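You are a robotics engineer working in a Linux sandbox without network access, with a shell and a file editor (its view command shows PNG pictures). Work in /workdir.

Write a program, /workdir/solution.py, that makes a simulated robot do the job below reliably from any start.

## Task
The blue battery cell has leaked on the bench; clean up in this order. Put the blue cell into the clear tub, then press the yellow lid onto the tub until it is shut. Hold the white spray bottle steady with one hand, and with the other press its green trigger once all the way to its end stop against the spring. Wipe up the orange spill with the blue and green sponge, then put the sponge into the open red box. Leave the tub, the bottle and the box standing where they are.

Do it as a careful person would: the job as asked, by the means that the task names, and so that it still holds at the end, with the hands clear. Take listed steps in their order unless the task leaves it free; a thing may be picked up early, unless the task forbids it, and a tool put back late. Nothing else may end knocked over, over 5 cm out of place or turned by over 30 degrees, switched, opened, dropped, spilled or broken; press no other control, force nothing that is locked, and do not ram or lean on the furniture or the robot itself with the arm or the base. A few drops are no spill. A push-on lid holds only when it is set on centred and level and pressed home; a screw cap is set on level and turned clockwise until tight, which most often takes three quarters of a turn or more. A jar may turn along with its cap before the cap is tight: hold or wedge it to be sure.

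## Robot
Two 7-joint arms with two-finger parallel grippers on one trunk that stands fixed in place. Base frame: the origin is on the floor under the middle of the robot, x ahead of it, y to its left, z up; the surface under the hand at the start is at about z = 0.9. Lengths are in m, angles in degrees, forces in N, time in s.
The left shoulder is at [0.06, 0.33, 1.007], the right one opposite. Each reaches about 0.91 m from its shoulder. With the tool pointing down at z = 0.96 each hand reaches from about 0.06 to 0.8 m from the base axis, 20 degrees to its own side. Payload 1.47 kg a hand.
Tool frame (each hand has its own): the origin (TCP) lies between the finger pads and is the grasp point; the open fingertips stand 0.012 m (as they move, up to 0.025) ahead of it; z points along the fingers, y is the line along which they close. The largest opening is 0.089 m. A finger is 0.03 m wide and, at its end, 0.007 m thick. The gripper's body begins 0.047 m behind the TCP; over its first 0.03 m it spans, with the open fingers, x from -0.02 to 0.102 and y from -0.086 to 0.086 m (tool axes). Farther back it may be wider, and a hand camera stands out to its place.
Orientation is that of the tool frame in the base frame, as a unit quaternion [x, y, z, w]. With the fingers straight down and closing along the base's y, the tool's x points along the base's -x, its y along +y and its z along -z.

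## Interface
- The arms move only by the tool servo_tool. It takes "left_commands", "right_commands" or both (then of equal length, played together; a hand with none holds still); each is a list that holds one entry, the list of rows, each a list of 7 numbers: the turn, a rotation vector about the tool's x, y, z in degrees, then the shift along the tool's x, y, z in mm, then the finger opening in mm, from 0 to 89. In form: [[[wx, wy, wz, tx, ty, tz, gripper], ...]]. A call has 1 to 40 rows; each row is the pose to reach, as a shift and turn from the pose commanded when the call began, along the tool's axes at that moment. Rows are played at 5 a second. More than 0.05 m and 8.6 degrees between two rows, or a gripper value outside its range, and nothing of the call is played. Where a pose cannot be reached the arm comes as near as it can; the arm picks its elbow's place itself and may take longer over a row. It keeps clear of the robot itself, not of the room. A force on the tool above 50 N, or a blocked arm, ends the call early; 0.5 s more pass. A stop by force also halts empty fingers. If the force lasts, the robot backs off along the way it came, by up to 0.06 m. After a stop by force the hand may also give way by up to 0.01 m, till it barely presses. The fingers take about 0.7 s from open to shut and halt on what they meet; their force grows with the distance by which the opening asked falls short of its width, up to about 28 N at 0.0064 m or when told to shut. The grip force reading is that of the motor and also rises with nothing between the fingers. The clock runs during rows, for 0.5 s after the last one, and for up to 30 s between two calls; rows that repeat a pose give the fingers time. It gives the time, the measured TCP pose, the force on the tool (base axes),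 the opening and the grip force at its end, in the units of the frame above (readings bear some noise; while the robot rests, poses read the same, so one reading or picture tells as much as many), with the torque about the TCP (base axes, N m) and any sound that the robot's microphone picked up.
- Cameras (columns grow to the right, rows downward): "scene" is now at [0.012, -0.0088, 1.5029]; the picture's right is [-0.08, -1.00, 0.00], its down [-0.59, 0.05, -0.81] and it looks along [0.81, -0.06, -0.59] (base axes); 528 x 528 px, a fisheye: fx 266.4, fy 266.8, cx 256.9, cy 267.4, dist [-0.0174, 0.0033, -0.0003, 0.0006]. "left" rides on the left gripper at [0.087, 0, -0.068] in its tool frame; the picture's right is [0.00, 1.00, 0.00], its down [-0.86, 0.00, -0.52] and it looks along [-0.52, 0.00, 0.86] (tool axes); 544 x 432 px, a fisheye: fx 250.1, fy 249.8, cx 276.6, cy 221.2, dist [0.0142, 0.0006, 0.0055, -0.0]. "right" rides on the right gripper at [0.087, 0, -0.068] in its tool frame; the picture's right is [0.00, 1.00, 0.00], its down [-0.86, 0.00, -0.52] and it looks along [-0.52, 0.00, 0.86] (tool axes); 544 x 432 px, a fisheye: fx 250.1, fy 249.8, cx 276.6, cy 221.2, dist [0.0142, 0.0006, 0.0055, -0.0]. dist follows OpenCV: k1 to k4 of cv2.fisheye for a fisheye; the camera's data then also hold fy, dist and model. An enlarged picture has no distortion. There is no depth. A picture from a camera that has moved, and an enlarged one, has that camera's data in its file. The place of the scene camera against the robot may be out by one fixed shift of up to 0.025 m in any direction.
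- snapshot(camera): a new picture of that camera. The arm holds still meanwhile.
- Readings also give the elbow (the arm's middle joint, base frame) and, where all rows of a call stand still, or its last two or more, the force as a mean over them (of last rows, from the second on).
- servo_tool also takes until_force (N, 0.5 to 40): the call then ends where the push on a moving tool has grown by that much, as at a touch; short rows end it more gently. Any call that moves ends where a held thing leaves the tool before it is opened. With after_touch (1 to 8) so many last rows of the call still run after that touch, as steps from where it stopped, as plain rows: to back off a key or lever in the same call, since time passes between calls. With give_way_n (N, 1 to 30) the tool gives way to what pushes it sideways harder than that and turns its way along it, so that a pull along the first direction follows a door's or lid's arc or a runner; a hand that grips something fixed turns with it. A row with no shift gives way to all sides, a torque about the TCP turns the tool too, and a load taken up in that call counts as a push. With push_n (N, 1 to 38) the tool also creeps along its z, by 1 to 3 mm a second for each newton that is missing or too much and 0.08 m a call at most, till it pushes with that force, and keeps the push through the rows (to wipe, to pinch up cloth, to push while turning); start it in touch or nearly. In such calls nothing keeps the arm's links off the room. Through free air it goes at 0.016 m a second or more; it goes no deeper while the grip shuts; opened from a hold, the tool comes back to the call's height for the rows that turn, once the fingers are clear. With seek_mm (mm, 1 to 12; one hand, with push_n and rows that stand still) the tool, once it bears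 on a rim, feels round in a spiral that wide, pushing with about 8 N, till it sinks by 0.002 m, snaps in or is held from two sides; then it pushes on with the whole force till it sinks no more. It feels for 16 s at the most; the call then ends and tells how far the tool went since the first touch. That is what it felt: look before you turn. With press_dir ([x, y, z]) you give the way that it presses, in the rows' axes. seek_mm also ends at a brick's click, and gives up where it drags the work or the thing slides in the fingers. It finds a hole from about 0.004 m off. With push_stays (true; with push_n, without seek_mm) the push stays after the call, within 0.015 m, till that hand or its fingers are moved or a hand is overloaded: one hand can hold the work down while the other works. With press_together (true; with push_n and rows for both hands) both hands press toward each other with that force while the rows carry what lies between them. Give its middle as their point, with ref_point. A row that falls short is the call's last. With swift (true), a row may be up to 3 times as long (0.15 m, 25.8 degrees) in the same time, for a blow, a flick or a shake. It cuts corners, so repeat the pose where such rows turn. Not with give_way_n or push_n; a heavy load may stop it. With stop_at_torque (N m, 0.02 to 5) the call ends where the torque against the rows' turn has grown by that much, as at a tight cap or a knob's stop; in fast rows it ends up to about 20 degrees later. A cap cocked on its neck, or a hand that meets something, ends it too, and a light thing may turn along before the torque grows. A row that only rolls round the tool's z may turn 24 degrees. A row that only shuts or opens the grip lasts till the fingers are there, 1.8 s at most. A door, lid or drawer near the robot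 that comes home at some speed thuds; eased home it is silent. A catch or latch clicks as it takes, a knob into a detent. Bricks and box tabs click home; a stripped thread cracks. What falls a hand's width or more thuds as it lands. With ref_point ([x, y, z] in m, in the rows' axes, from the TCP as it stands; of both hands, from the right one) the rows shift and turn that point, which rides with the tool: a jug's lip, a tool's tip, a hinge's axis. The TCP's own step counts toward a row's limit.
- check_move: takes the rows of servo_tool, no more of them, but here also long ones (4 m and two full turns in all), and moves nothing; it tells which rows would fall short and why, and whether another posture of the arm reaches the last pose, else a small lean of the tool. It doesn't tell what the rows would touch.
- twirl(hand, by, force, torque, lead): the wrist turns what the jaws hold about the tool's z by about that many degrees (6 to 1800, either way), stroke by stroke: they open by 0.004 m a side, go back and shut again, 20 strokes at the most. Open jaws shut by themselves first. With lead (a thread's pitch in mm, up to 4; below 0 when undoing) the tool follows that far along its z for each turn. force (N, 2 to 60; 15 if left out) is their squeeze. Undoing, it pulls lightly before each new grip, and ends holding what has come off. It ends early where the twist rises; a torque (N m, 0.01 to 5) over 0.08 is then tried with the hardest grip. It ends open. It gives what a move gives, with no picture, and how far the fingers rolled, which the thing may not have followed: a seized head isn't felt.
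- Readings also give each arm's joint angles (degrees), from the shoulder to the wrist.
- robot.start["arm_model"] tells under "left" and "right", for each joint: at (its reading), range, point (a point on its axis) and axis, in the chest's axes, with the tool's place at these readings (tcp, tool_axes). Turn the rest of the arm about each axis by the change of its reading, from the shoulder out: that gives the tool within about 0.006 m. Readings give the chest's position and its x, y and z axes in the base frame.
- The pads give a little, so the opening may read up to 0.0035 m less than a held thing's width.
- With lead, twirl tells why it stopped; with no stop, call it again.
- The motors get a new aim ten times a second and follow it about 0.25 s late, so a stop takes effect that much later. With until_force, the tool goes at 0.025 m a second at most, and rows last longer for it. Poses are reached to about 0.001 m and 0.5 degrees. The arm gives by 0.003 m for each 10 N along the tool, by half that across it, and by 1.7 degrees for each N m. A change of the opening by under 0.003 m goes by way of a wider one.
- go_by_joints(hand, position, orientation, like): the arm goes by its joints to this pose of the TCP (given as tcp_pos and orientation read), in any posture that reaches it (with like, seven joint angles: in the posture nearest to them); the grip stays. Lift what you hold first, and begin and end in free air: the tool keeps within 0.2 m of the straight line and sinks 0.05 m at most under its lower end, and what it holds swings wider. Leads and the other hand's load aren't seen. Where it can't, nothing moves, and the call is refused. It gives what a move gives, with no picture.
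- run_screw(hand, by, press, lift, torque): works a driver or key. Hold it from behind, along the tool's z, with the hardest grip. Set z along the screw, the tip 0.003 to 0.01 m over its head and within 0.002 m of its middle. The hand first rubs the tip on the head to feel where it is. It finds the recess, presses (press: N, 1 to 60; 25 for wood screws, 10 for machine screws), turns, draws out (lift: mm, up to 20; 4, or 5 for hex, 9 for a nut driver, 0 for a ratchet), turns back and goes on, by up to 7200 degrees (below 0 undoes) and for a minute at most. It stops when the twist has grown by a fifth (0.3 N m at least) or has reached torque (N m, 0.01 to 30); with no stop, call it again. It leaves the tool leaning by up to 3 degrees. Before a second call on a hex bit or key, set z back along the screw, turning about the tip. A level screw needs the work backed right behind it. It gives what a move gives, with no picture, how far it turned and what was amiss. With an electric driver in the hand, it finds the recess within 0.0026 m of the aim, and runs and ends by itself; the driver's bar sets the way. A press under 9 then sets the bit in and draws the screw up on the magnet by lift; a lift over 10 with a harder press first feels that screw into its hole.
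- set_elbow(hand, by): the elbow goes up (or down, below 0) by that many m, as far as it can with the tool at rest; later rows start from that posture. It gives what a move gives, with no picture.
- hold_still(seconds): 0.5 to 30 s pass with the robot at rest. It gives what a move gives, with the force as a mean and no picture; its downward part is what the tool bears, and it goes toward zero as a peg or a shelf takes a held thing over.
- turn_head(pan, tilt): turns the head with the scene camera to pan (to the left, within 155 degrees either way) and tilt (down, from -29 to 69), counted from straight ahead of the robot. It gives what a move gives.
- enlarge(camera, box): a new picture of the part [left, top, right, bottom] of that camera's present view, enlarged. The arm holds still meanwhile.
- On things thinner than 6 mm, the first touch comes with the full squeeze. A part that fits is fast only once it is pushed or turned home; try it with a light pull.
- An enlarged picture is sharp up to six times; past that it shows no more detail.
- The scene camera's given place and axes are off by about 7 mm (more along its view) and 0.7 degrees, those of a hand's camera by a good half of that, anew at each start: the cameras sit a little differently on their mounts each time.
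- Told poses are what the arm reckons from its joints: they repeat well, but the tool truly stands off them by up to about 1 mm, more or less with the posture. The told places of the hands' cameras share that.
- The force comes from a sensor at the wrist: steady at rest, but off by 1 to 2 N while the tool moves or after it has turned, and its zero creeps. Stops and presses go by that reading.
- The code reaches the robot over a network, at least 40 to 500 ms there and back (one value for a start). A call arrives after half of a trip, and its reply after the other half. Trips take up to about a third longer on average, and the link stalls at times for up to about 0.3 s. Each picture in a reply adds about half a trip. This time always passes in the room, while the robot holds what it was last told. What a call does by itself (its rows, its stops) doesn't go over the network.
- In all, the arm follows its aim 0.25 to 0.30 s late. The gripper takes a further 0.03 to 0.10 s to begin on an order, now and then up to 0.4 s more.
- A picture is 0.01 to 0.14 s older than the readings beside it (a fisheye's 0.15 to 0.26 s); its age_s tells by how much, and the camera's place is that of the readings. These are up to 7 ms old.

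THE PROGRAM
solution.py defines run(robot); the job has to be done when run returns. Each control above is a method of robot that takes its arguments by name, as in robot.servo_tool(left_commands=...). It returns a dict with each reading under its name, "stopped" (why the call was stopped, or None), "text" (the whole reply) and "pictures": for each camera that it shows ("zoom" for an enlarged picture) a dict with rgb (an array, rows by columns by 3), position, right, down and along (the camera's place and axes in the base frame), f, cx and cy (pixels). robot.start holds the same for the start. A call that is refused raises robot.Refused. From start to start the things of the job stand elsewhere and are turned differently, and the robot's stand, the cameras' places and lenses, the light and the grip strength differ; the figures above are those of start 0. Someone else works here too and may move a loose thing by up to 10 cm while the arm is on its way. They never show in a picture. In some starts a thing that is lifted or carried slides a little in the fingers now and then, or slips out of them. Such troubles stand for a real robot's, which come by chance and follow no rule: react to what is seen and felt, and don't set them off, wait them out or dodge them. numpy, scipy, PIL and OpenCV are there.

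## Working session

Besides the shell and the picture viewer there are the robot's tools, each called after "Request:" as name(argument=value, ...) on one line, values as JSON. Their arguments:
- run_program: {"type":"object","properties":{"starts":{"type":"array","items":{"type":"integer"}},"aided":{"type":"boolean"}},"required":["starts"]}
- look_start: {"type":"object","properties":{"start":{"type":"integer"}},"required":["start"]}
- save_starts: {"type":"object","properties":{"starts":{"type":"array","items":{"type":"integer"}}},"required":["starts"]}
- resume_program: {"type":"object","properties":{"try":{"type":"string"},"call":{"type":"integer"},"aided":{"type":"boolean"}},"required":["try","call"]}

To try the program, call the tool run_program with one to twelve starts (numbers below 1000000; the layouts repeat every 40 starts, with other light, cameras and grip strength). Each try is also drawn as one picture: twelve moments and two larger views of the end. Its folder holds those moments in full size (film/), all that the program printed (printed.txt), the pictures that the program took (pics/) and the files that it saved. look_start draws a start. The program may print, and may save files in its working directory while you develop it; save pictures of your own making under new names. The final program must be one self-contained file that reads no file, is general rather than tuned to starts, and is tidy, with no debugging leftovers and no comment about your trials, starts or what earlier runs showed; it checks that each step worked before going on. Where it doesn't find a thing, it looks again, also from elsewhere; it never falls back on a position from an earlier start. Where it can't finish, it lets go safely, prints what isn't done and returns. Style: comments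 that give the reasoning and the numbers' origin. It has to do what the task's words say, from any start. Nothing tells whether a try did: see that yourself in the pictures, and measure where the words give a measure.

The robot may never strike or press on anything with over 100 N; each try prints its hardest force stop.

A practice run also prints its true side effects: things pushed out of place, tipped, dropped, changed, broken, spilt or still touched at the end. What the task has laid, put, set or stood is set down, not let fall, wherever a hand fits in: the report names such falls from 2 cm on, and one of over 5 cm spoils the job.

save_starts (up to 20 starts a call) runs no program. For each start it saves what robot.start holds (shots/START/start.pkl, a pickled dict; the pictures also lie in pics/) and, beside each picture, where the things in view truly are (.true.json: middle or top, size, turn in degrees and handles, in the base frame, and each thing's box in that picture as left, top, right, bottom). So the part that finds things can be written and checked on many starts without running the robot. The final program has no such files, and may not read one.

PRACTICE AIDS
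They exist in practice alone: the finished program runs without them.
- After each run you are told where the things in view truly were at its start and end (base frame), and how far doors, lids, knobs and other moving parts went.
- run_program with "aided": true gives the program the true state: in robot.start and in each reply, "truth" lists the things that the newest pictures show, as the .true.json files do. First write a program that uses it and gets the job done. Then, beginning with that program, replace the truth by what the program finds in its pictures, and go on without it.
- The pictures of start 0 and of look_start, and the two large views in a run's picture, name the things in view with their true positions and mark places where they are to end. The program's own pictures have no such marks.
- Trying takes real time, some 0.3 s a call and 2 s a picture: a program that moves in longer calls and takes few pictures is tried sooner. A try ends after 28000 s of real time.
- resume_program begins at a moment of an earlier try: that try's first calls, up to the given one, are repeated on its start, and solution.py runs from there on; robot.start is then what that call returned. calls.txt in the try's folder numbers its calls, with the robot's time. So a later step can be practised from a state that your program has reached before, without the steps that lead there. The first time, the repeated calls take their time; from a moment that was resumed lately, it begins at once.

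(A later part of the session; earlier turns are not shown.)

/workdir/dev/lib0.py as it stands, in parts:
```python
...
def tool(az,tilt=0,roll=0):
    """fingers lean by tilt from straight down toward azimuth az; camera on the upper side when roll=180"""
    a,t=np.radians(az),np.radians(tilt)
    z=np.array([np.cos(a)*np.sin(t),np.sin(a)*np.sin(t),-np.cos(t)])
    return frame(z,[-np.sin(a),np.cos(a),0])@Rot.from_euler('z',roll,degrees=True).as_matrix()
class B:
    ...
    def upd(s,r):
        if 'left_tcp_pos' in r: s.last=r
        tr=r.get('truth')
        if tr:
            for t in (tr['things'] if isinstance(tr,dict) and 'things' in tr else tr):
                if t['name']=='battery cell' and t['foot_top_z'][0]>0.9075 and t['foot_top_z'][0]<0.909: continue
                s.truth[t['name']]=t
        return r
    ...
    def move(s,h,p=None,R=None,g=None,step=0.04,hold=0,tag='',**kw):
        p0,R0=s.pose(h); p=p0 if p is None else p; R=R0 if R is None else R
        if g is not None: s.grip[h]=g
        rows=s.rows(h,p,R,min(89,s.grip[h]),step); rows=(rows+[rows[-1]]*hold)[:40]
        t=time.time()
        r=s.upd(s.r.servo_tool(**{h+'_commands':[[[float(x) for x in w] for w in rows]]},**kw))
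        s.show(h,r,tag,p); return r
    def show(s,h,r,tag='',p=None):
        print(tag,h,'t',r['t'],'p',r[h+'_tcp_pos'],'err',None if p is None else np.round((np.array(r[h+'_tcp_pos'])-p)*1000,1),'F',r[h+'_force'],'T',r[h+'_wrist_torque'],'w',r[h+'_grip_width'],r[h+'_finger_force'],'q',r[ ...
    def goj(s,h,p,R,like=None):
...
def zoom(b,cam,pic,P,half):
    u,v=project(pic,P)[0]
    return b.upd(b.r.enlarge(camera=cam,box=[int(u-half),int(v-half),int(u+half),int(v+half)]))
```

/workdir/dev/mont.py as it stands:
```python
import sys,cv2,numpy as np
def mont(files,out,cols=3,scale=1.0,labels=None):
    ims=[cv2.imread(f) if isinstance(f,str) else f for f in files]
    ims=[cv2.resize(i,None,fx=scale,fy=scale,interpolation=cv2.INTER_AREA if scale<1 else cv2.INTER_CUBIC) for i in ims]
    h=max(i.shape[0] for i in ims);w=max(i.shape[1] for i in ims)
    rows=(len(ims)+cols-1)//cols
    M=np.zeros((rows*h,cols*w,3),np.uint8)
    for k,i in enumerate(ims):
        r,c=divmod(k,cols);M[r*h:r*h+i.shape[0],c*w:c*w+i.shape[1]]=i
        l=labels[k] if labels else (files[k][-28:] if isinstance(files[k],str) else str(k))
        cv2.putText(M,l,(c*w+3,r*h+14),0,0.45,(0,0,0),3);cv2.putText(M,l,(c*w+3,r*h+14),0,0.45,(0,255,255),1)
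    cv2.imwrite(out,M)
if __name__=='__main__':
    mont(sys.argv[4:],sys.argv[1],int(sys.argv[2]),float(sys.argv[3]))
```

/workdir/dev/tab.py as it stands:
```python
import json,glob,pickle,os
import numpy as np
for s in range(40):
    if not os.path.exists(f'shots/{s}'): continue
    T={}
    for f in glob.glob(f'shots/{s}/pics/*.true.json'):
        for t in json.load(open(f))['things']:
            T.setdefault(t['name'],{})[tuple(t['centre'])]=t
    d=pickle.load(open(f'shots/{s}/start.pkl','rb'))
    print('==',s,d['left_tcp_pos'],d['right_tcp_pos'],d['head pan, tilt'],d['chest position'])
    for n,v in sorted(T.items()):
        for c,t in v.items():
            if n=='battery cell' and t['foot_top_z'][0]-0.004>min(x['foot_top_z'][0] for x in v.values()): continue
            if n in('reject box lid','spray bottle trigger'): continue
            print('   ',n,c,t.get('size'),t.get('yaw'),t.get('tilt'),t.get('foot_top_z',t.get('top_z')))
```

View /workdir/dev/m.png

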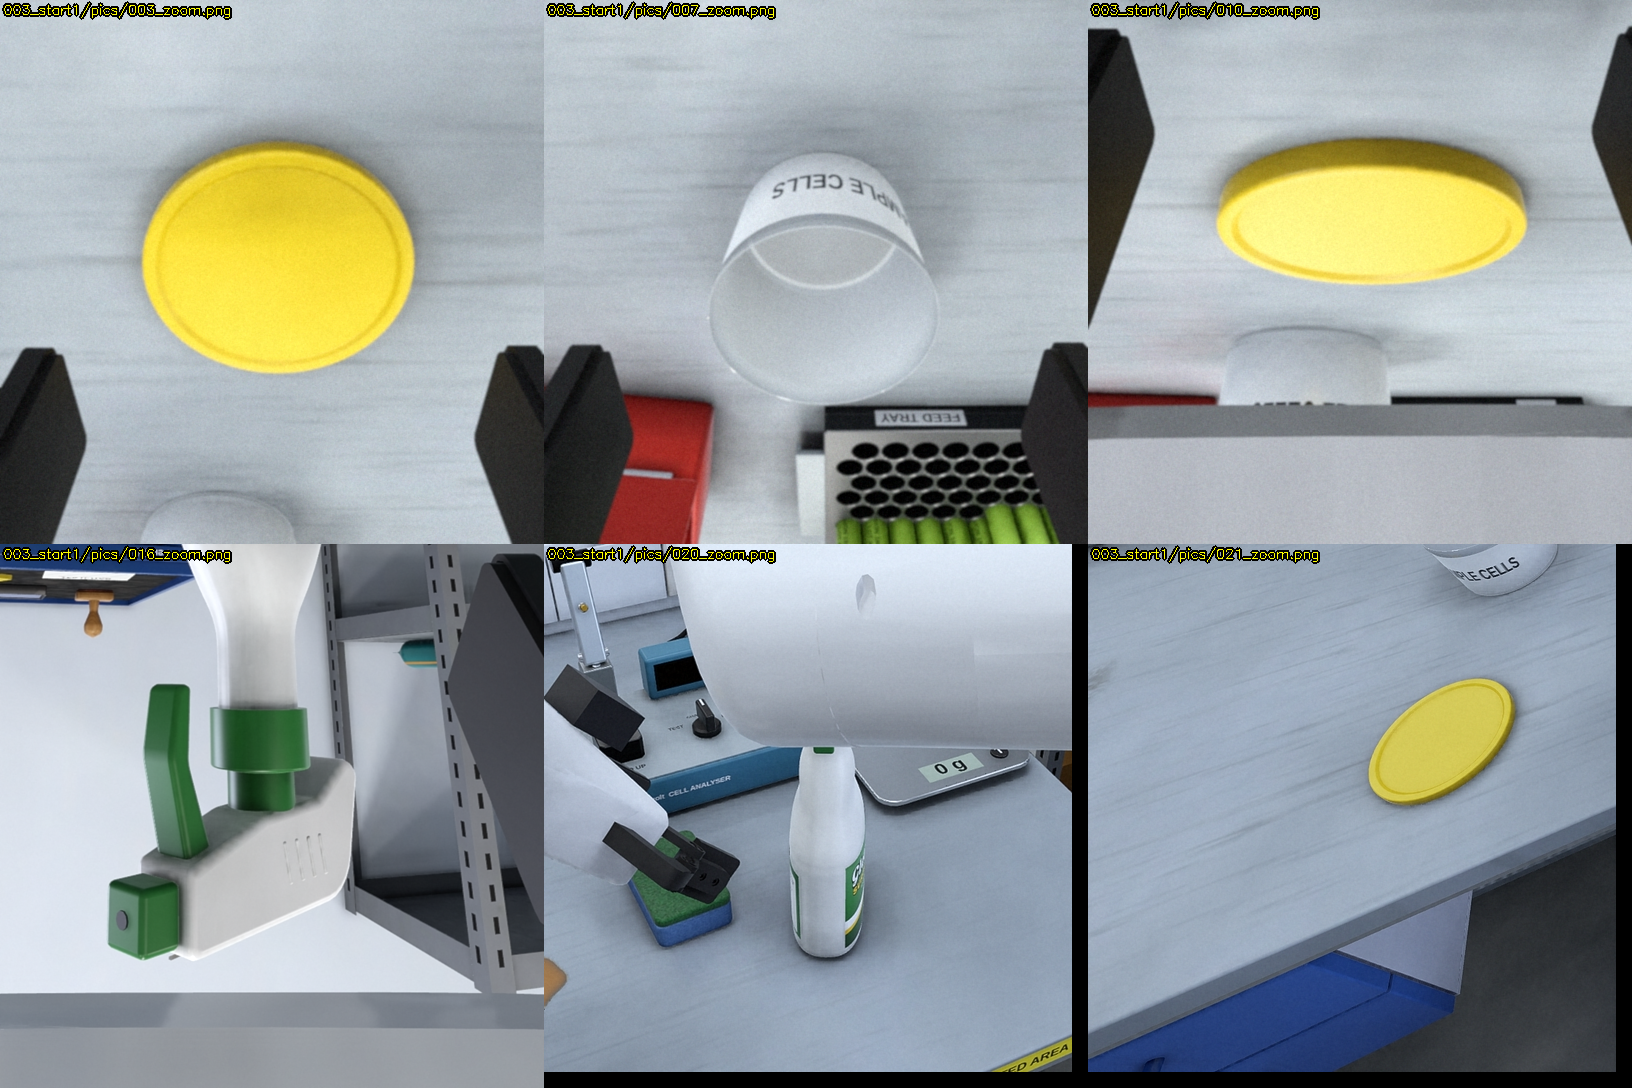

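```bash
cd /workdir; cat > dev/e2.py <<'E'
def run(robot):
    b=B(robot); T=b.truth
    def look():
        r=b.upd(robot.snapshot(camera='left')); print('LID',T['tub lid']); return r
    for d,g in [(0.045,80),(0.045,0)]:
        lid=np.array(T['tub lid']['centre'])
        b.move('left',lid+[d,0,0.04],tool(0),g=89,hold=1)
        look()
        p=lid+[d,0,0]; p[2]=0.9145
        b.move('left',p,tool(0),step=0.004,until_force=4,tag='down')
        r=look(); zoom(b,'left',r['pictures']['left'],lid+[0.02,0,0],150)
        b.move('left',g=g,hold=4,tag='close')
        r=look(); zoom(b,'left',r['pictures']['left'],lid+[0.02,0,0],150)
        b.move('left',p+[0,0,0.03],step=0.005,hold=5,tag='up')
        r=look(); zoom(b,'left',r['pictures']['left'],lid+[0.02,0,0.03],150)
        b.move('left',p,step=0.005,until_force=3,tag='down')
        b.move('left',g=89,hold=2)
        b.move('left',p+[0,0,0.04])
        look()
E
cat dev/lib0.py dev/e2.py > solution.py
```

```text
(no output)
```

Request:
run_program(starts=[1], aided=true)

```text
start 1: the program crashed; ended at 30 s after 26 calls; force stops 0; side effects: pad was laid on the spill, not wiped over it; picture: runs/004_start1/film.png
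truly, at the start (base frame, m): battery cell middle [0.43, 0.075, 0.932], turned 102.0 degrees; sample tub middle [0.614, 0.265, 0.941], turned -109.0 degrees; spray bottle middle [0.485, -0.258, 1.035], turned -28.0 degrees; spray bottle trigger middle [0.452, -0.241, 1.125], turned to -0.0 degrees (shut 0.0, open 20.0); cleaning sponge middle [0.555, -0.15, 0.916]; reject box middle [0.793, 0.108, 0.93], turned 81.0 degrees; tub lid middle [0.42, 0.3, 0.905], turned -90.0 degrees
truly, at the end (base frame, m): battery cell middle [0.43, 0.075, 0.932], turned 102.0 degrees; sample tub middle [0.614, 0.265, 0.941], turned -109.0 degrees; spray bottle middle [0.485, -0.258, 1.035], turned -28.0 degrees; spray bottle trigger middle [0.452, -0.241, 1.125], turned to -0.0 degrees (shut 0.0, open 20.0); cleaning sponge middle [0.555, -0.15, 0.916]; reject box middle [0.793, 0.108, 0.93], turned 81.0 degrees; tub lid middle [0.388, 0.302, 0.905], turned -96.0 degrees; reject box lid middle [0.724, 0.118, 1.015], turned to 105.0 degrees (shut 0.0, open 105.0); upper bench drawer middle [0.445, 0.6, 0.745], slid to 0.0 (shut 0.0, open 0.29); short honeycomb tray middle [0.835, 0.36, 0.911], turned -90.0 degrees; battery cell middle [0.853, 0.395, 0.94], turned -32.0 degrees; battery cell middle [0.853, 0.416, 0.94], turned -72.0 degrees; battery cell middle [0.871, 0.303, 0.94], turned 106.0 degrees; battery cell middle [0.871, 0.283, 0.94], turned 123.0 degrees; battery cell middle [0.871, 0.324, 0.94], turned -137.0 degrees; battery cell middle [0.871, 0.344, 0.94], turned -133.0 degrees
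truly, parts that move: spray bottle trigger turns from 0 (shut) to 20 (open) degrees: -0 at the start, -0 to -0 on the way, -0 at the end; reject box lid turns from 0 (shut) to 105 (open) degrees: 105 at the start, 105 to 105 on the way, 105 at the end; upper bench drawer slides from 0 (shut) to 290 (open) mm: 0 at the start, 0 to 0 on the way, 0 at the end; lower bench drawer slides from 0 (shut) to 290 (open) mm: 0 at the start, 0 to 0 on the way, 0 at the end
3, -144.9] stop None pics [] snd None
LID {'name': 'tub lid', 'centre': [0.415, 0.3, 0.905], 'size': [0.106, 0.106, 0.01], 'yaw': -90.0, 'tilt': 0, 'foot_top_z': [0.9, 0.91]}
 left t 19.6 p [0.4591, 0.2999, 0.9442] err [-0.9 -0.1 -0.8] F [0.2, 0.0, 0.1] T [0.01, 0.03, 0.01] w 0.0887 0.0 q [83.9, -39.5, -68.4, 130.7, -38.7, 71.0, -144.3] stop None pics [] snd None
LID {'name': 'tub lid', 'centre': [0.415, 0.3, 0.905], 'size': [0.106, 0.106, 0.01], 'yaw': -90.0, 'tilt': 0, 'foot_top_z': [0.9, 0.91]}
down left t 22.3 p [0.4606, 0.3004, 0.9148] err [0.6 0.4 0.3] F [0.2, -0.3, 0.3] T [0.04, 0.01, 0.0] w 0.0887 0.1 q [85.5, -38.4, -72.8, 133.3, -40.5, 66.1, -143.9] stop None pics [] snd None
LID {'name': 'tub lid', 'centre': [0.415, 0.3, 0.905], 'size': [0.106, 0.106, 0.01], 'yaw': -90.0, 'tilt': 0, 'foot_top_z': [0.9, 0.91]}
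close left t 26.9 p [0.4625, 0.2996, 0.9245] err [ 1.9 -0.8  9.7] F [-4.1, 2.4, 19.9] T [0.04, 0.18, 0.0] w 0.0 22.9 q [85.6, -38.3, -71.9, 132.1, -39.6, 67.4, -144.2] stop None pics [] snd None
LID {'name': 'tub lid', 'centre': [0.388, 0.302, 0.905], 'size': [0.106, 0.106, 0.01], 'yaw': -96.0, 'tilt': 0, 'foot_top_z': [0.9, 0.909]}
up left t 29.4 p [0.4582, 0.2998, 0.925] err [ -1.8  -0.2 -19.5] F [0.0, 0.1, 0.0] T [-0.01, 0.01, 0.0] w 0.0 22.3 q [84.5, -38.6, -70.9, 132.6, -39.4, 68.0, -144.1] stop stopped in row 5 (left hand): the held thing left the tool; the commanded pose is now the measured one pics [] snd None
LID {'name': 'tub lid', 'centre': [0.388, 0.302, 0.905], 'size': [0.106, 0.106, 0.01], 'yaw': -96.0, 'tilt': 0, 'foot_top_z': [0.9, 0.909]}
Traceback (most recent call last):
  File "solution.py", line 68, in run
    r=look(); zoom(b,'left',r['pictures']['left'],lid+[0.02,0,0.03],150)
              ~~~~^^^^^^^^^^^^^^^^^^^^^^^^^^^^^^^^^^^^^^^^^^^^^^^^^^^^^^
  File "solution.py", line 53, in zoom
    return b.upd(b.r.enlarge(camera=cam,box=[int(u-half),int(v-half),int(u+half),int(v+half)]))
                 ~~~~~~~~~~~^^^^^^^^^^^^^^^^^^^^^^^^^^^^^^^^^^^^^^^^^^^^^^^^^^^^^^^^^^^^^^^^^^
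Refused: 440 is not a number from 0 to 432
```

```bash
cd /workdir; d=$(ls -d runs/* | tail -1); cat $d/printed.txt | sed 's/ q \[[^]]*\]//; s/pics.*//' | cut -c1-200;  python3 dev/mont.py dev/m.png 3 0.8 $d/pics/*zoom.png
```

```text
 left t 2.9 p [0.4646, 0.3001, 0.9453] err [-0.4  0.1  0.3] F [0.0, 0.0, 0.2] T [0.0, -0.01, 0.0] w 0.0887 0.1 stop None 
LID {'name': 'tub lid', 'centre': [0.42, 0.3, 0.905], 'size': [0.106, 0.106, 0.01], 'yaw': -90.0, 'tilt': 0, 'foot_top_z': [0.9, 0.909]}
down left t 5.7 p [0.4653, 0.2997, 0.9139] err [ 0.3 -0.3 -0.6] F [0.1, -0.2, -0.1] T [0.03, 0.01, 0.0] w 0.0887 0.0 stop None 
LID {'name': 'tub lid', 'centre': [0.42, 0.3, 0.905], 'size': [0.106, 0.106, 0.01], 'yaw': -90.0, 'tilt': 0, 'foot_top_z': [0.9, 0.909]}
close left t 8.5 p [0.4659, 0.2994, 0.9156] err [ 0.6 -0.3  1.7] F [-0.4, -0.1, 2.6] T [0.02, 0.02, -0.01] w 0.08 0.4 stop None 
LID {'name': 'tub lid', 'centre': [0.417, 0.3, 0.905], 'size': [0.106, 0.106, 0.01], 'yaw': -90.0, 'tilt': 0, 'foot_top_z': [0.9, 0.909]}
up left t 12.3 p [0.4644, 0.3003, 0.943] err [-0.6  0.3 -1.5] F [0.1, -0.1, -0.2] T [0.01, 0.02, -0.01] w 0.08 0.1 stop None 
LID {'name': 'tub lid', 'centre': [0.416, 0.3, 0.905], 'size': [0.106, 0.106, 0.01], 'yaw': -90.0, 'tilt': 0, 'foot_top_z': [0.9, 0.909]}
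down left t 15.4 p [0.4653, 0.3001, 0.9157] err [0.3 0.1 1.2] F [-0.1, 0.0, 0.5] T [-0.01, 0.0, 0.01] w 0.08 0.1 stop stopped in row 6 (left hand): the force on the tool changed by as much as was aske
 left t 17.0 p [0.4653, 0.3001, 0.9157] err [0. 0. 0.] F [0.2, 0.0, 0.3] T [0.0, 0.03, 0.0] w 0.0887 0.1 stop None 
 left t 18.0 p [0.4653, 0.3, 0.9549] err [0.3 0.  0.4] F [0.5, 0.2, 0.3] T [-0.04, 0.07, 0.0] w 0.0887 0.1 stop None 
LID {'name': 'tub lid', 'centre': [0.415, 0.3, 0.905], 'size': [0.106, 0.106, 0.01], 'yaw': -90.0, 'tilt': 0, 'foot_top_z': [0.9, 0.91]}
 left t 19.6 p [0.4591, 0.2999, 0.9442] err [-0.9 -0.1 -0.8] F [0.2, 0.0, 0.1] T [0.01, 0.03, 0.01] w 0.0887 0.0 stop None 
LID {'name': 'tub lid', 'centre': [0.415, 0.3, 0.905], 'size': [0.106, 0.106, 0.01], 'yaw': -90.0, 'tilt': 0, 'foot_top_z': [0.9, 0.91]}
down left t 22.3 p [0.4606, 0.3004, 0.9148] err [0.6 0.4 0.3] F [0.2, -0.3, 0.3] T [0.04, 0.01, 0.0] w 0.0887 0.1 stop None 
LID {'name': 'tub lid', 'centre': [0.415, 0.3, 0.905], 'size': [0.106, 0.106, 0.01], 'yaw': -90.0, 'tilt': 0, 'foot_top_z': [0.9, 0.91]}
close left t 26.9 p [0.4625, 0.2996, 0.9245] err [ 1.9 -0.8  9.7] F [-4.1, 2.4, 19.9] T [0.04, 0.18, 0.0] w 0.0 22.9 stop None 
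LID {'name': 'tub lid', 'centre': [0.388, 0.302, 0.905], 'size': [0.106, 0.106, 0.01], 'yaw': -96.0, 'tilt': 0, 'foot_top_z': [0.9, 0.909]}
up left t 29.4 p [0.4582, 0.2998, 0.925] err [ -1.8  -0.2 -19.5] F [0.0, 0.1, 0.0] T [-0.01, 0.01, 0.0] w 0.0 22.3 stop stopped in row 5 (left hand): the held thing left the tool; the commanded pose i
LID {'name': 'tub lid', 'centre': [0.388, 0.302, 0.905], 'size': [0.106, 0.106, 0.01], 'yaw': -96.0, 'tilt': 0, 'foot_top_z': [0.9, 0.909]}
Traceback (most recent call last):
  File "solution.py", line 68, in run
    r=look(); zoom(b,'left',r['pictures']['left'],lid+[0.02,0,0.03],150)
              ~~~~^^^^^^^^^^^^^^^^^^^^^^^^^^^^^^^^^^^^^^^^^^^^^^^^^^^^^^
  File "solution.py", line 53, in zoom
    return b.upd(b.r.enlarge(camera=cam,box=[int(u-half),int(v-half),int(u+half),int(v+half)]))
                 ~~~~~~~~~~~^^^^^^^^^^^^^^^^^^^^^^^^^^^^^^^^^^^^^^^^^^^^^^^^^^^^^^^^^^^^^^^^^^
Refused: 440 is not a number from 0 to 432
```

View /workdir/dev/m.png

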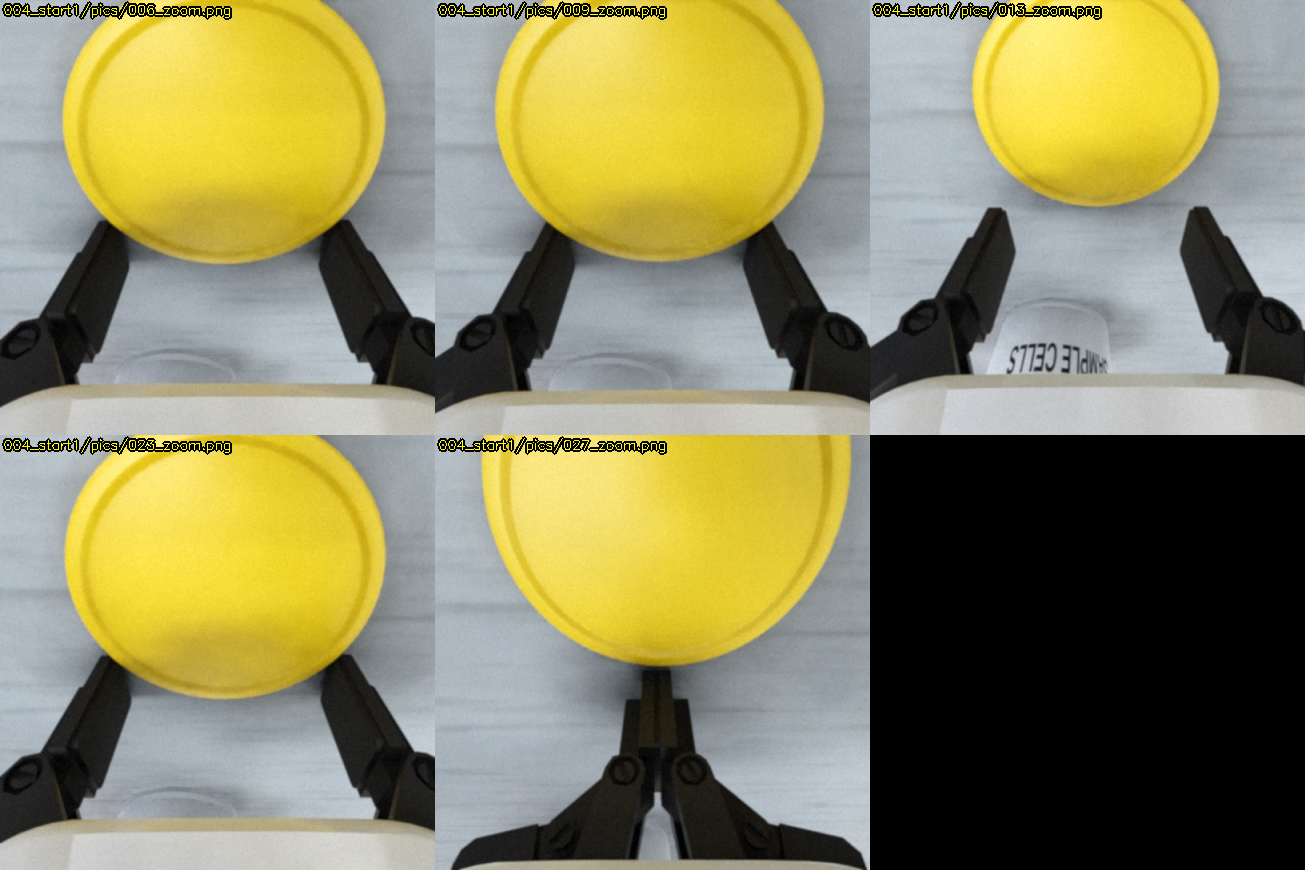

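```bash
cd /workdir; python3 - <<'E'
s=open('dev/lib0.py').read()
s=s.replace("""    return b.upd(b.r.enlarge(camera=cam,box=[int(u-half),int(v-half),int(u+half),int(v+half)]))""","""    H,W=pic['rgb'].shape[:2]; u=min(max(u,half),W-half); v=min(max(v,half),H-half)
    return b.upd(b.r.enlarge(camera=cam,box=[int(u-half),int(v-half),int(u+half),int(v+half)]))""")
s=s.replace(""",'pics',list(r.get('pictures',{})),'snd',r.get('sound'),flush=True)""",""",[ (k,v) for k,v in r.items() if 'sound' in k or 'hear' in k],flush=True)""")
open('dev/lib0.py','w').write(s)
E
cat > dev/e2.py <<'E'
def run(robot):
    b=B(robot); T=b.truth
    def look():
        r=b.upd(robot.snapshot(camera='left')); t=T['tub lid']; print('LID',t['centre'],t['yaw'],t['tilt']); return r
    for az,tilt in [(0,0),(175-180,0),(-10,0),(-15,0),(-20,0),(0,-25),(0,25)]:
        lid=np.array(T['tub lid']['centre']); u=np.array([np.cos(np.radians(az)),np.sin(np.radians(az)),0])
        R=tool(az,tilt); t=np.radians(tilt)
        tip=lambda d,z: np.array([*(lid+u*d)[:2],z+0.014*abs(np.sin(t))])-R[:,2]*0.012
        b.move('left',tip(0.052,0.93),R,g=89,hold=1)
        b.move('left',tip(0.052,0.903),R,step=0.01,hold=1)
        b.move('left',tip(0.038,0.903),R,step=0.005,hold=1)
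        look()
        b.move('left',g=83,hold=3,tag='close')
        b.move('left',tip(0.038,0.925),R,step=0.005,hold=3,tag='up')
        look()
        if T['tub lid']['centre'][2]>0.91: b.move('left',tip(0.038,0.903),R,step=0.005,hold=1)
        b.move('left',g=89,hold=2)
        b.move('left',tip(0.05,0.94),R)
E
cat dev/lib0.py dev/e2.py > solution.py; cat > dev/out.sh <<'E'
d=$(ls -d /workdir/runs/* | tail -1); [ -n "$1" ] && d=$(ls -d /workdir/runs/$1* | tail -1); echo $d; cat $d/printed.txt | sed 's/ q \[[^]]*\]//; s/stop None \[\]//' | cut -c1-${2:-220}
E
chmod +x dev/out.sh
```

```text
(no output)
```

Request:
run_program(starts=[3], aided=true)

```text
start 3: the program ran to its end; ended at 82 s after 63 calls; force stops 0; side effects: pad was laid on the spill, not wiped over it; picture: runs/005_start3/film.png
truly, at the start (base frame, m): battery cell middle [0.682, 0.079, 0.932], turned 126.0 degrees; sample tub middle [0.725, 0.321, 0.941], turned 115.0 degrees; spray bottle middle [0.603, -0.341, 1.035], turned -2.0 degrees; spray bottle trigger middle [0.567, -0.34, 1.125], turned to -0.0 degrees (shut 0.0, open 20.0); cleaning sponge middle [0.673, -0.253, 0.916]; reject box middle [0.886, -0.022, 0.93], turned 142.0 degrees; tub lid middle [0.52, 0.2, 0.905], turned -90.0 degrees
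truly, at the end (base frame, m): battery cell middle [0.682, 0.079, 0.932], turned 126.0 degrees; sample tub middle [0.725, 0.321, 0.941], turned 115.0 degrees; spray bottle middle [0.603, -0.341, 1.035], turned -2.0 degrees; spray bottle trigger middle [0.567, -0.34, 1.125], turned to -0.0 degrees (shut 0.0, open 20.0); cleaning sponge middle [0.673, -0.253, 0.916]; reject box middle [0.886, -0.022, 0.93], turned 142.0 degrees; tub lid middle [0.453, 0.207, 0.905], turned -82.0 degrees; upper bench drawer middle [0.545, 0.5, 0.745], slid to 0.0 (shut 0.0, open 0.29); short honeycomb tray middle [0.935, 0.26, 0.911], turned -90.0 degrees; lower bench drawer middle [0.545, 0.5, 0.633], slid to 0.0 (shut 0.0, open 0.29); reject box lid middle [0.843, -0.077, 1.015], turned to 105.0 degrees (shut 0.0, open 105.0)
truly, parts that move: spray bottle trigger turns from 0 (shut) to 20 (open) degrees: -0 at the start, -0 to -0 on the way, -0 at the end; upper bench drawer slides from 0 (shut) to 290 (open) mm: 0 at the start, 0 to 0 on the way, 0 at the end; reject box lid turns from 0 (shut) to 105 (open) degrees: 105 at the start, 105 to 105 on the way, 105 at the end; lower bench drawer slides from 0 (shut) to 290 (open) mm: 0 at the start, 0 to 0 on the way, 0 at the end
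0.0 q [-28.2, 33.3, 54.0, 88.0, -16.0, 94.8, -151.9] stop None []
 left t 61.1 p [0.5207, 0.2073, 0.9198] err [-1.4  0.3  0. ] F [-0.3, -0.1, 0.2] T [0.02, -0.05, -0.01] w 0.0888 0.1 q [-28.7, 34.6, 53.2, 91.2, -16.4, 90.9, -151.7] stop None []
 left t 62.7 p [0.5091, 0.2064, 0.9196] err [ 1.  -0.6 -0.2] F [-0.5, 0.1, -0.2] T [0.0, -0.08, 0.01] w 0.0888 0.1 q [-30.4, 32.4, 54.3, 94.6, -15.4, 89.6, -152.2] stop None []
LID [0.465, 0.207, 0.905] -81.0 0
close left t 64.7 p [0.5089, 0.2064, 0.9199] err [-0.2  0.   0.3] F [-0.4, -0.1, 0.0] T [0.02, -0.08, 0.0] w 0.0829 0.2 q [-30.5, 32.3, 54.3, 94.6, -15.4, 89.6, -152.2] stop None []
up left t 67.0 p [0.5081, 0.2072, 0.9418] err [0.  0.2 0. ] F [-0.1, -0.1, 0.0] T [0.03, -0.02, -0.02] w 0.0829 0.1 q [-30.6, 30.7, 54.8, 92.8, -14.4, 92.4, -151.9] stop None []
LID [0.465, 0.207, 0.905] -81.0 0
 left t 68.8 p [0.5081, 0.2072, 0.9418] err [0. 0. 0.] F [-0.2, 0.0, 0.2] T [0.0, -0.04, 0.0] w 0.0888 0.0 q [-30.6, 30.7, 54.8, 92.8, -14.4, 92.4, -151.9] stop None []
 left t 69.7 p [0.5196, 0.2065, 0.9564] err [-0.5 -0.5 -0.4] F [-0.8, -0.2, 0.2] T [0.03, -0.14, -0.01] w 0.0888 0.0 q [-28.7, 32.5, 54.3, 87.7, -15.0, 95.8, -152.4] stop None []
 left t 72.0 p [0.5124, 0.2075, 0.9469] err [0.5 0.5 0.1] F [0.3, -0.4, -0.4] T [0.06, 0.03, 0.02] w 0.0888 0.0 q [-35.3, -20.1, 52.7, 142.5, 17.4, 26.7, -175.2] stop None []
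 left t 73.6 p [0.5118, 0.2069, 0.9201] err [-0.1 -0.1  0.3] F [0.2, -0.1, 0.2] T [0.02, 0.05, 0.0] w 0.0888 0.2 q [-34.3, -15.1, 52.4, 144.9, 10.6, 20.9, -169.2] stop None []
 left t 75.1 p [0.4975, 0.2072, 0.9194] err [-0.4  0.2 -0.4] F [0.3, 0.0, 0.0] T [-0.01, 0.06, -0.02] w 0.0888 0.1 q [-26.0, -16.6, 44.8, 147.6, 10.0, 20.8, -168.8] stop None []
LID [0.458, 0.207, 0.905] -83.0 0
close left t 77.0 p [0.4977, 0.2071, 0.9194] err [ 0.2 -0.1  0. ] F [0.3, -0.3, 0.3] T [0.01, 0.05, 0.01] w 0.0829 0.0 q [-26.3, -16.6, 45.1, 147.5, 9.6, 20.8, -168.4] stop None []
up left t 79.4 p [0.498, 0.2067, 0.9421] err [ 0.1 -0.3  0.3] F [0.0, -0.3, 0.0] T [0.04, 0.01, 0.0] w 0.0829 0.0 q [-18.2, -17.9, 36.3, 145.8, 6.2, 25.1, -166.4] stop None []
LID [0.453, 0.207, 0.905] -82.0 0
 left t 81.2 p [0.4978, 0.2069, 0.9417] err [-0.2  0.2 -0.4] F [0.1, -0.4, 0.2] T [0.05, 0.04, 0.02] w 0.0888 0.1 q [-18.3, -17.9, 36.5, 145.8, 6.0, 25.1, -165.9] stop None []
 left t 82.1 p [0.5101, 0.2072, 0.957] err [0.2 0.2 0.2] F [0.1, -0.5, -0.2] T [0.06, 0.0, 0.02] w 0.0888 0.0 q [-19.0, -16.9, 36.0, 142.3, 5.0, 27.8, -166.0] stop None []
```

```bash
cd /workdir; dev/out.sh | grep -E "LID|close|up"
```

```text
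LID [0.516, 0.2, 0.905] -90.0 0
close left t 8.3 p [0.5579, 0.1997, 0.9155] err [0.2 0.1 0. ] F [-0.1, -0.1, 0.1] T [0.01, -0.02, 0.0] w 0.0829 0.1 
up left t 10.6 p [0.5579, 0.1998, 0.9366] err [-0.1 -0.2 -0.4] F [0.2, 0.1, 0.1] T [-0.02, 0.03, 0.0] w 0.0829 0.0 
LID [0.511, 0.2, 0.905] -90.0 0
LID [0.507, 0.201, 0.905] -91.0 0
close left t 19.6 p [0.5495, 0.1968, 0.9147] err [0.2 0.1 0.1] F [0.3, 0.2, -0.3] T [-0.03, 0.04, 0.0] w 0.0829 0.0 
up left t 21.9 p [0.5486, 0.1969, 0.937] err [-0.3  0.2  0. ] F [0.1, 0.1, 0.2] T [-0.02, 0.0, -0.01] w 0.0829 0.0 
LID [0.502, 0.201, 0.905] -90.0 0
LID [0.496, 0.202, 0.905] -91.0 0
close left t 30.7 p [0.539, 0.1942, 0.9146] err [ 0.4  0.2 -0.1] F [0.3, 0.2, -0.1] T [-0.04, 0.06, 0.0] w 0.0829 0.1 
up left t 33.0 p [0.5394, 0.1945, 0.9376] err [-0.   0.1  0.6] F [0.2, 0.1, 0.0] T [0.0, 0.03, -0.01] w 0.0829 0.1 
LID [0.492, 0.202, 0.905] -94.0 0
LID [0.486, 0.204, 0.905] -94.0 0
close left t 41.8 p [0.5292, 0.1921, 0.9147] err [ 0.1 -0.3  0.2] F [0.4, 0.0, 0.3] T [0.01, 0.05, 0.0] w 0.0829 0.5 
up left t 44.1 p [0.5288, 0.192, 0.9373] err [ 0.1 -0.2  0.3] F [0.5, 0.2, 0.1] T [-0.03, 0.06, 0.0] w 0.0829 0.0 
LID [0.482, 0.204, 0.905] -94.0 0
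LID [0.478, 0.206, 0.905] -93.0 0
close left t 52.9 p [0.518, 0.191, 0.9154] err [ 0.2 -0.2  0.1] F [0.6, 0.5, -0.2] T [-0.06, 0.09, 0.0] w 0.0829 0.1 
up left t 55.2 p [0.5176, 0.1909, 0.9366] err [-0.1 -0.1 -0.4] F [0.2, 0.4, -0.2] T [-0.06, 0.02, 0.0] w 0.0829 0.1 
LID [0.465, 0.207, 0.905] -81.0 0
LID [0.465, 0.207, 0.905] -81.0 0
close left t 64.7 p [0.5089, 0.2064, 0.9199] err [-0.2  0.   0.3] F [-0.4, -0.1, 0.0] T [0.02, -0.08, 0.0] w 0.0829 0.2 
up left t 67.0 p [0.5081, 0.2072, 0.9418] err [0.  0.2 0. ] F [-0.1, -0.1, 0.0] T [0.03, -0.02, -0.02] w 0.0829 0.1 
LID [0.465, 0.207, 0.905] -81.0 0
LID [0.458, 0.207, 0.905] -83.0 0
close left t 77.0 p [0.4977, 0.2071, 0.9194] err [ 0.2 -0.1  0. ] F [0.3, -0.3, 0.3] T [0.01, 0.05, 0.01] w 0.0829 0.0 
up left t 79.4 p [0.498, 0.2067, 0.9421] err [ 0.1 -0.3  0.3] F [0.0, -0.3, 0.0] T [0.04, 0.01, 0.0] w 0.0829 0.0 
LID [0.453, 0.207, 0.905] -82.0 0
```

```bash
cd /workdir
cat > dev/k0.py <<'E'
import pickle,numpy as np
from scipy.spatial.transform import Rotation as Rot
np.set_printoptions(precision=4,suppress=True,linewidth=150)
for s in (0,7):
  d=pickle.load(open(f'shots/{s}/start.pkl','rb'))
  for h in('left','right'):
    m=d['arm_model'][h]; P=np.array(m['point']);A=np.array(m['axis']);tcp=np.array(m['tcp']);R=np.array(m['tool_axes']).T
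    for i in range(7):
        Q=Rot.from_rotvec(A[i]/np.linalg.norm(A[i])*np.radians(-m['at'][i])).as_matrix(); o=P[i].copy()
        P[i+1:]=(P[i+1:]-o)@Q.T+o; A[i+1:]=A[i+1:]@Q.T; tcp=Q@(tcp-o)+o; R=Q@R
    print(s,h); print(np.hstack([P-P[0],A])); print(tcp-P[0]); print(R)
E
python3 dev/k0.py; cat runs/005_start3/printed.txt | grep -o "p \[.*" | sed 's/err.* q / /; s/stop.*//' | awk 'NR%3==1'
```

```text
0 left
[[ 0.      0.      0.      0.      0.     -1.    ]
 [ 0.      0.      0.     -0.0001  1.      0.    ]
 [-0.     -0.      0.293   0.0001 -0.     -1.    ]
 [ 0.0525  0.      0.293  -0.0001  1.     -0.0001]
 [-0.025  -0.      0.6356 -0.     -0.     -1.    ]
 [-0.025  -0.      0.6356 -0.0001  1.     -0.    ]
 [-0.101  -0.      0.7326 -0.0001  0.     -1.    ]]
[-0.101  -0.      0.8824]
[[-1.      0.      0.0001]
 [-0.     -1.     -0.    ]
 [ 0.0001 -0.      1.    ]]
0 right
[[ 0.      0.      0.      0.      0.      1.    ]
 [ 0.      0.      0.     -0.0001  1.      0.    ]
 [-0.      0.      0.293  -0.      0.      1.    ]
 [ 0.0525  0.0001  0.293  -0.0001  1.      0.    ]
 [-0.025  -0.      0.6355  0.     -0.      1.    ]
 [-0.025  -0.      0.6355 -0.      0.9999  0.    ]
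 [-0.1009  0.      0.7325  0.0001 -0.      1.    ]]
[-0.1009  0.0001  0.8823]
[[-1.     -0.      0.0001]
 [-0.0001 -1.     -0.    ]
 [ 0.0001 -0.      1.    ]]
7 left
[[ 0.      0.      0.      0.      0.     -1.    ]
 [ 0.      0.      0.     -0.      1.0001  0.    ]
 [ 0.0001  0.      0.293   0.      0.     -1.    ]
 [ 0.0525  0.      0.293   0.      1.0001 -0.    ]
 [-0.025   0.      0.6355 -0.     -0.0001 -1.    ]
 [-0.025   0.      0.6355  0.      1.      0.    ]
 [-0.101   0.      0.7325  0.      0.     -1.    ]]
[-0.1011  0.      0.8823]
[[-1.     -0.0001 -0.    ]
 [ 0.0001 -1.     -0.    ]
 [-0.     -0.      1.    ]]
7 right
[[ 0.      0.      0.      0.      0.      1.    ]
 [ 0.      0.      0.     -0.0001  1.      0.    ]
 [-0.     -0.      0.293   0.      0.      1.    ]
 [ 0.0525 -0.      0.293   0.      1.     -0.    ]
 [-0.0249 -0.      0.6355 -0.      0.0001  1.    ]
 [-0.0249 -0.      0.6355 -0.      1.     -0.0001]
 [-0.101   0.0001  0.7325  0.0001  0.      1.    ]]
[-0.1009  0.0001  0.8823]
[[-1.      0.0001  0.0001]
 [-0.0001 -1.      0.    ]
 [ 0.0001  0.      1.    ]]
p [0.572, 0.2005, 0.9407]  [31.2, 13.0, -18.5, 105.8, 4.7, 62.0, -169.1] 
p [0.5579, 0.1997, 0.9155]  [31.4, 12.0, -17.8, 111.6, 4.3, 57.1, -168.5] 
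p [0.5702, 0.2002, 0.9516]  [30.5, 12.0, -17.7, 105.2, 4.1, 63.4, -168.6] 
p [0.5493, 0.1967, 0.9146]  [30.5, 10.6, -16.1, 113.3, 3.5, 56.7, -172.5] 
p [0.5486, 0.1969, 0.9369]  [30.4, 9.0, -16.0, 111.5, 2.9, 60.1, -172.0] 
p [0.5541, 0.1924, 0.9148]  [23.3, 11.3, -8.2, 112.0, 2.0, 56.9, -175.6] 
p [0.5394, 0.1945, 0.9376]  [23.3, 6.9, -7.8, 113.7, 1.1, 59.2, -175.0] 
p [0.5427, 0.189, 0.9421]  [-10.2, 8.4, 27.9, 112.1, -4.7, 60.4, -175.1] 
p [0.5292, 0.1921, 0.9147]  [-10.6, 7.6, 27.7, 117.7, -3.9, 55.5, -175.7] 
p [0.5399, 0.189, 0.9515]  [-16.2, 8.0, 34.2, 111.5, -5.2, 62.1, -174.7] 
p [0.5178, 0.1912, 0.9153]  [-41.9, 10.0, 61.1, 119.7, -10.8, 56.0, -175.1] 
p [0.5176, 0.1909, 0.9366]  [-49.6, 9.4, 69.3, 117.8, -10.5, 59.3, -175.0] 
p [0.5207, 0.2073, 0.9198]  [-28.7, 34.6, 53.2, 91.2, -16.4, 90.9, -151.7] 
p [0.5081, 0.2072, 0.9418]  [-30.6, 30.7, 54.8, 92.8, -14.4, 92.4, -151.9] 
p [0.5124, 0.2075, 0.9469]  [-35.3, -20.1, 52.7, 142.5, 17.4, 26.7, -175.2] 
p [0.4977, 0.2071, 0.9194]  [-26.3, -16.6, 45.1, 147.5, 9.6, 20.8, -168.4] 
p [0.5101, 0.2072, 0.957]  [-19.0, -16.9, 36.0, 142.3, 5.0, 27.8, -166.0] 
```

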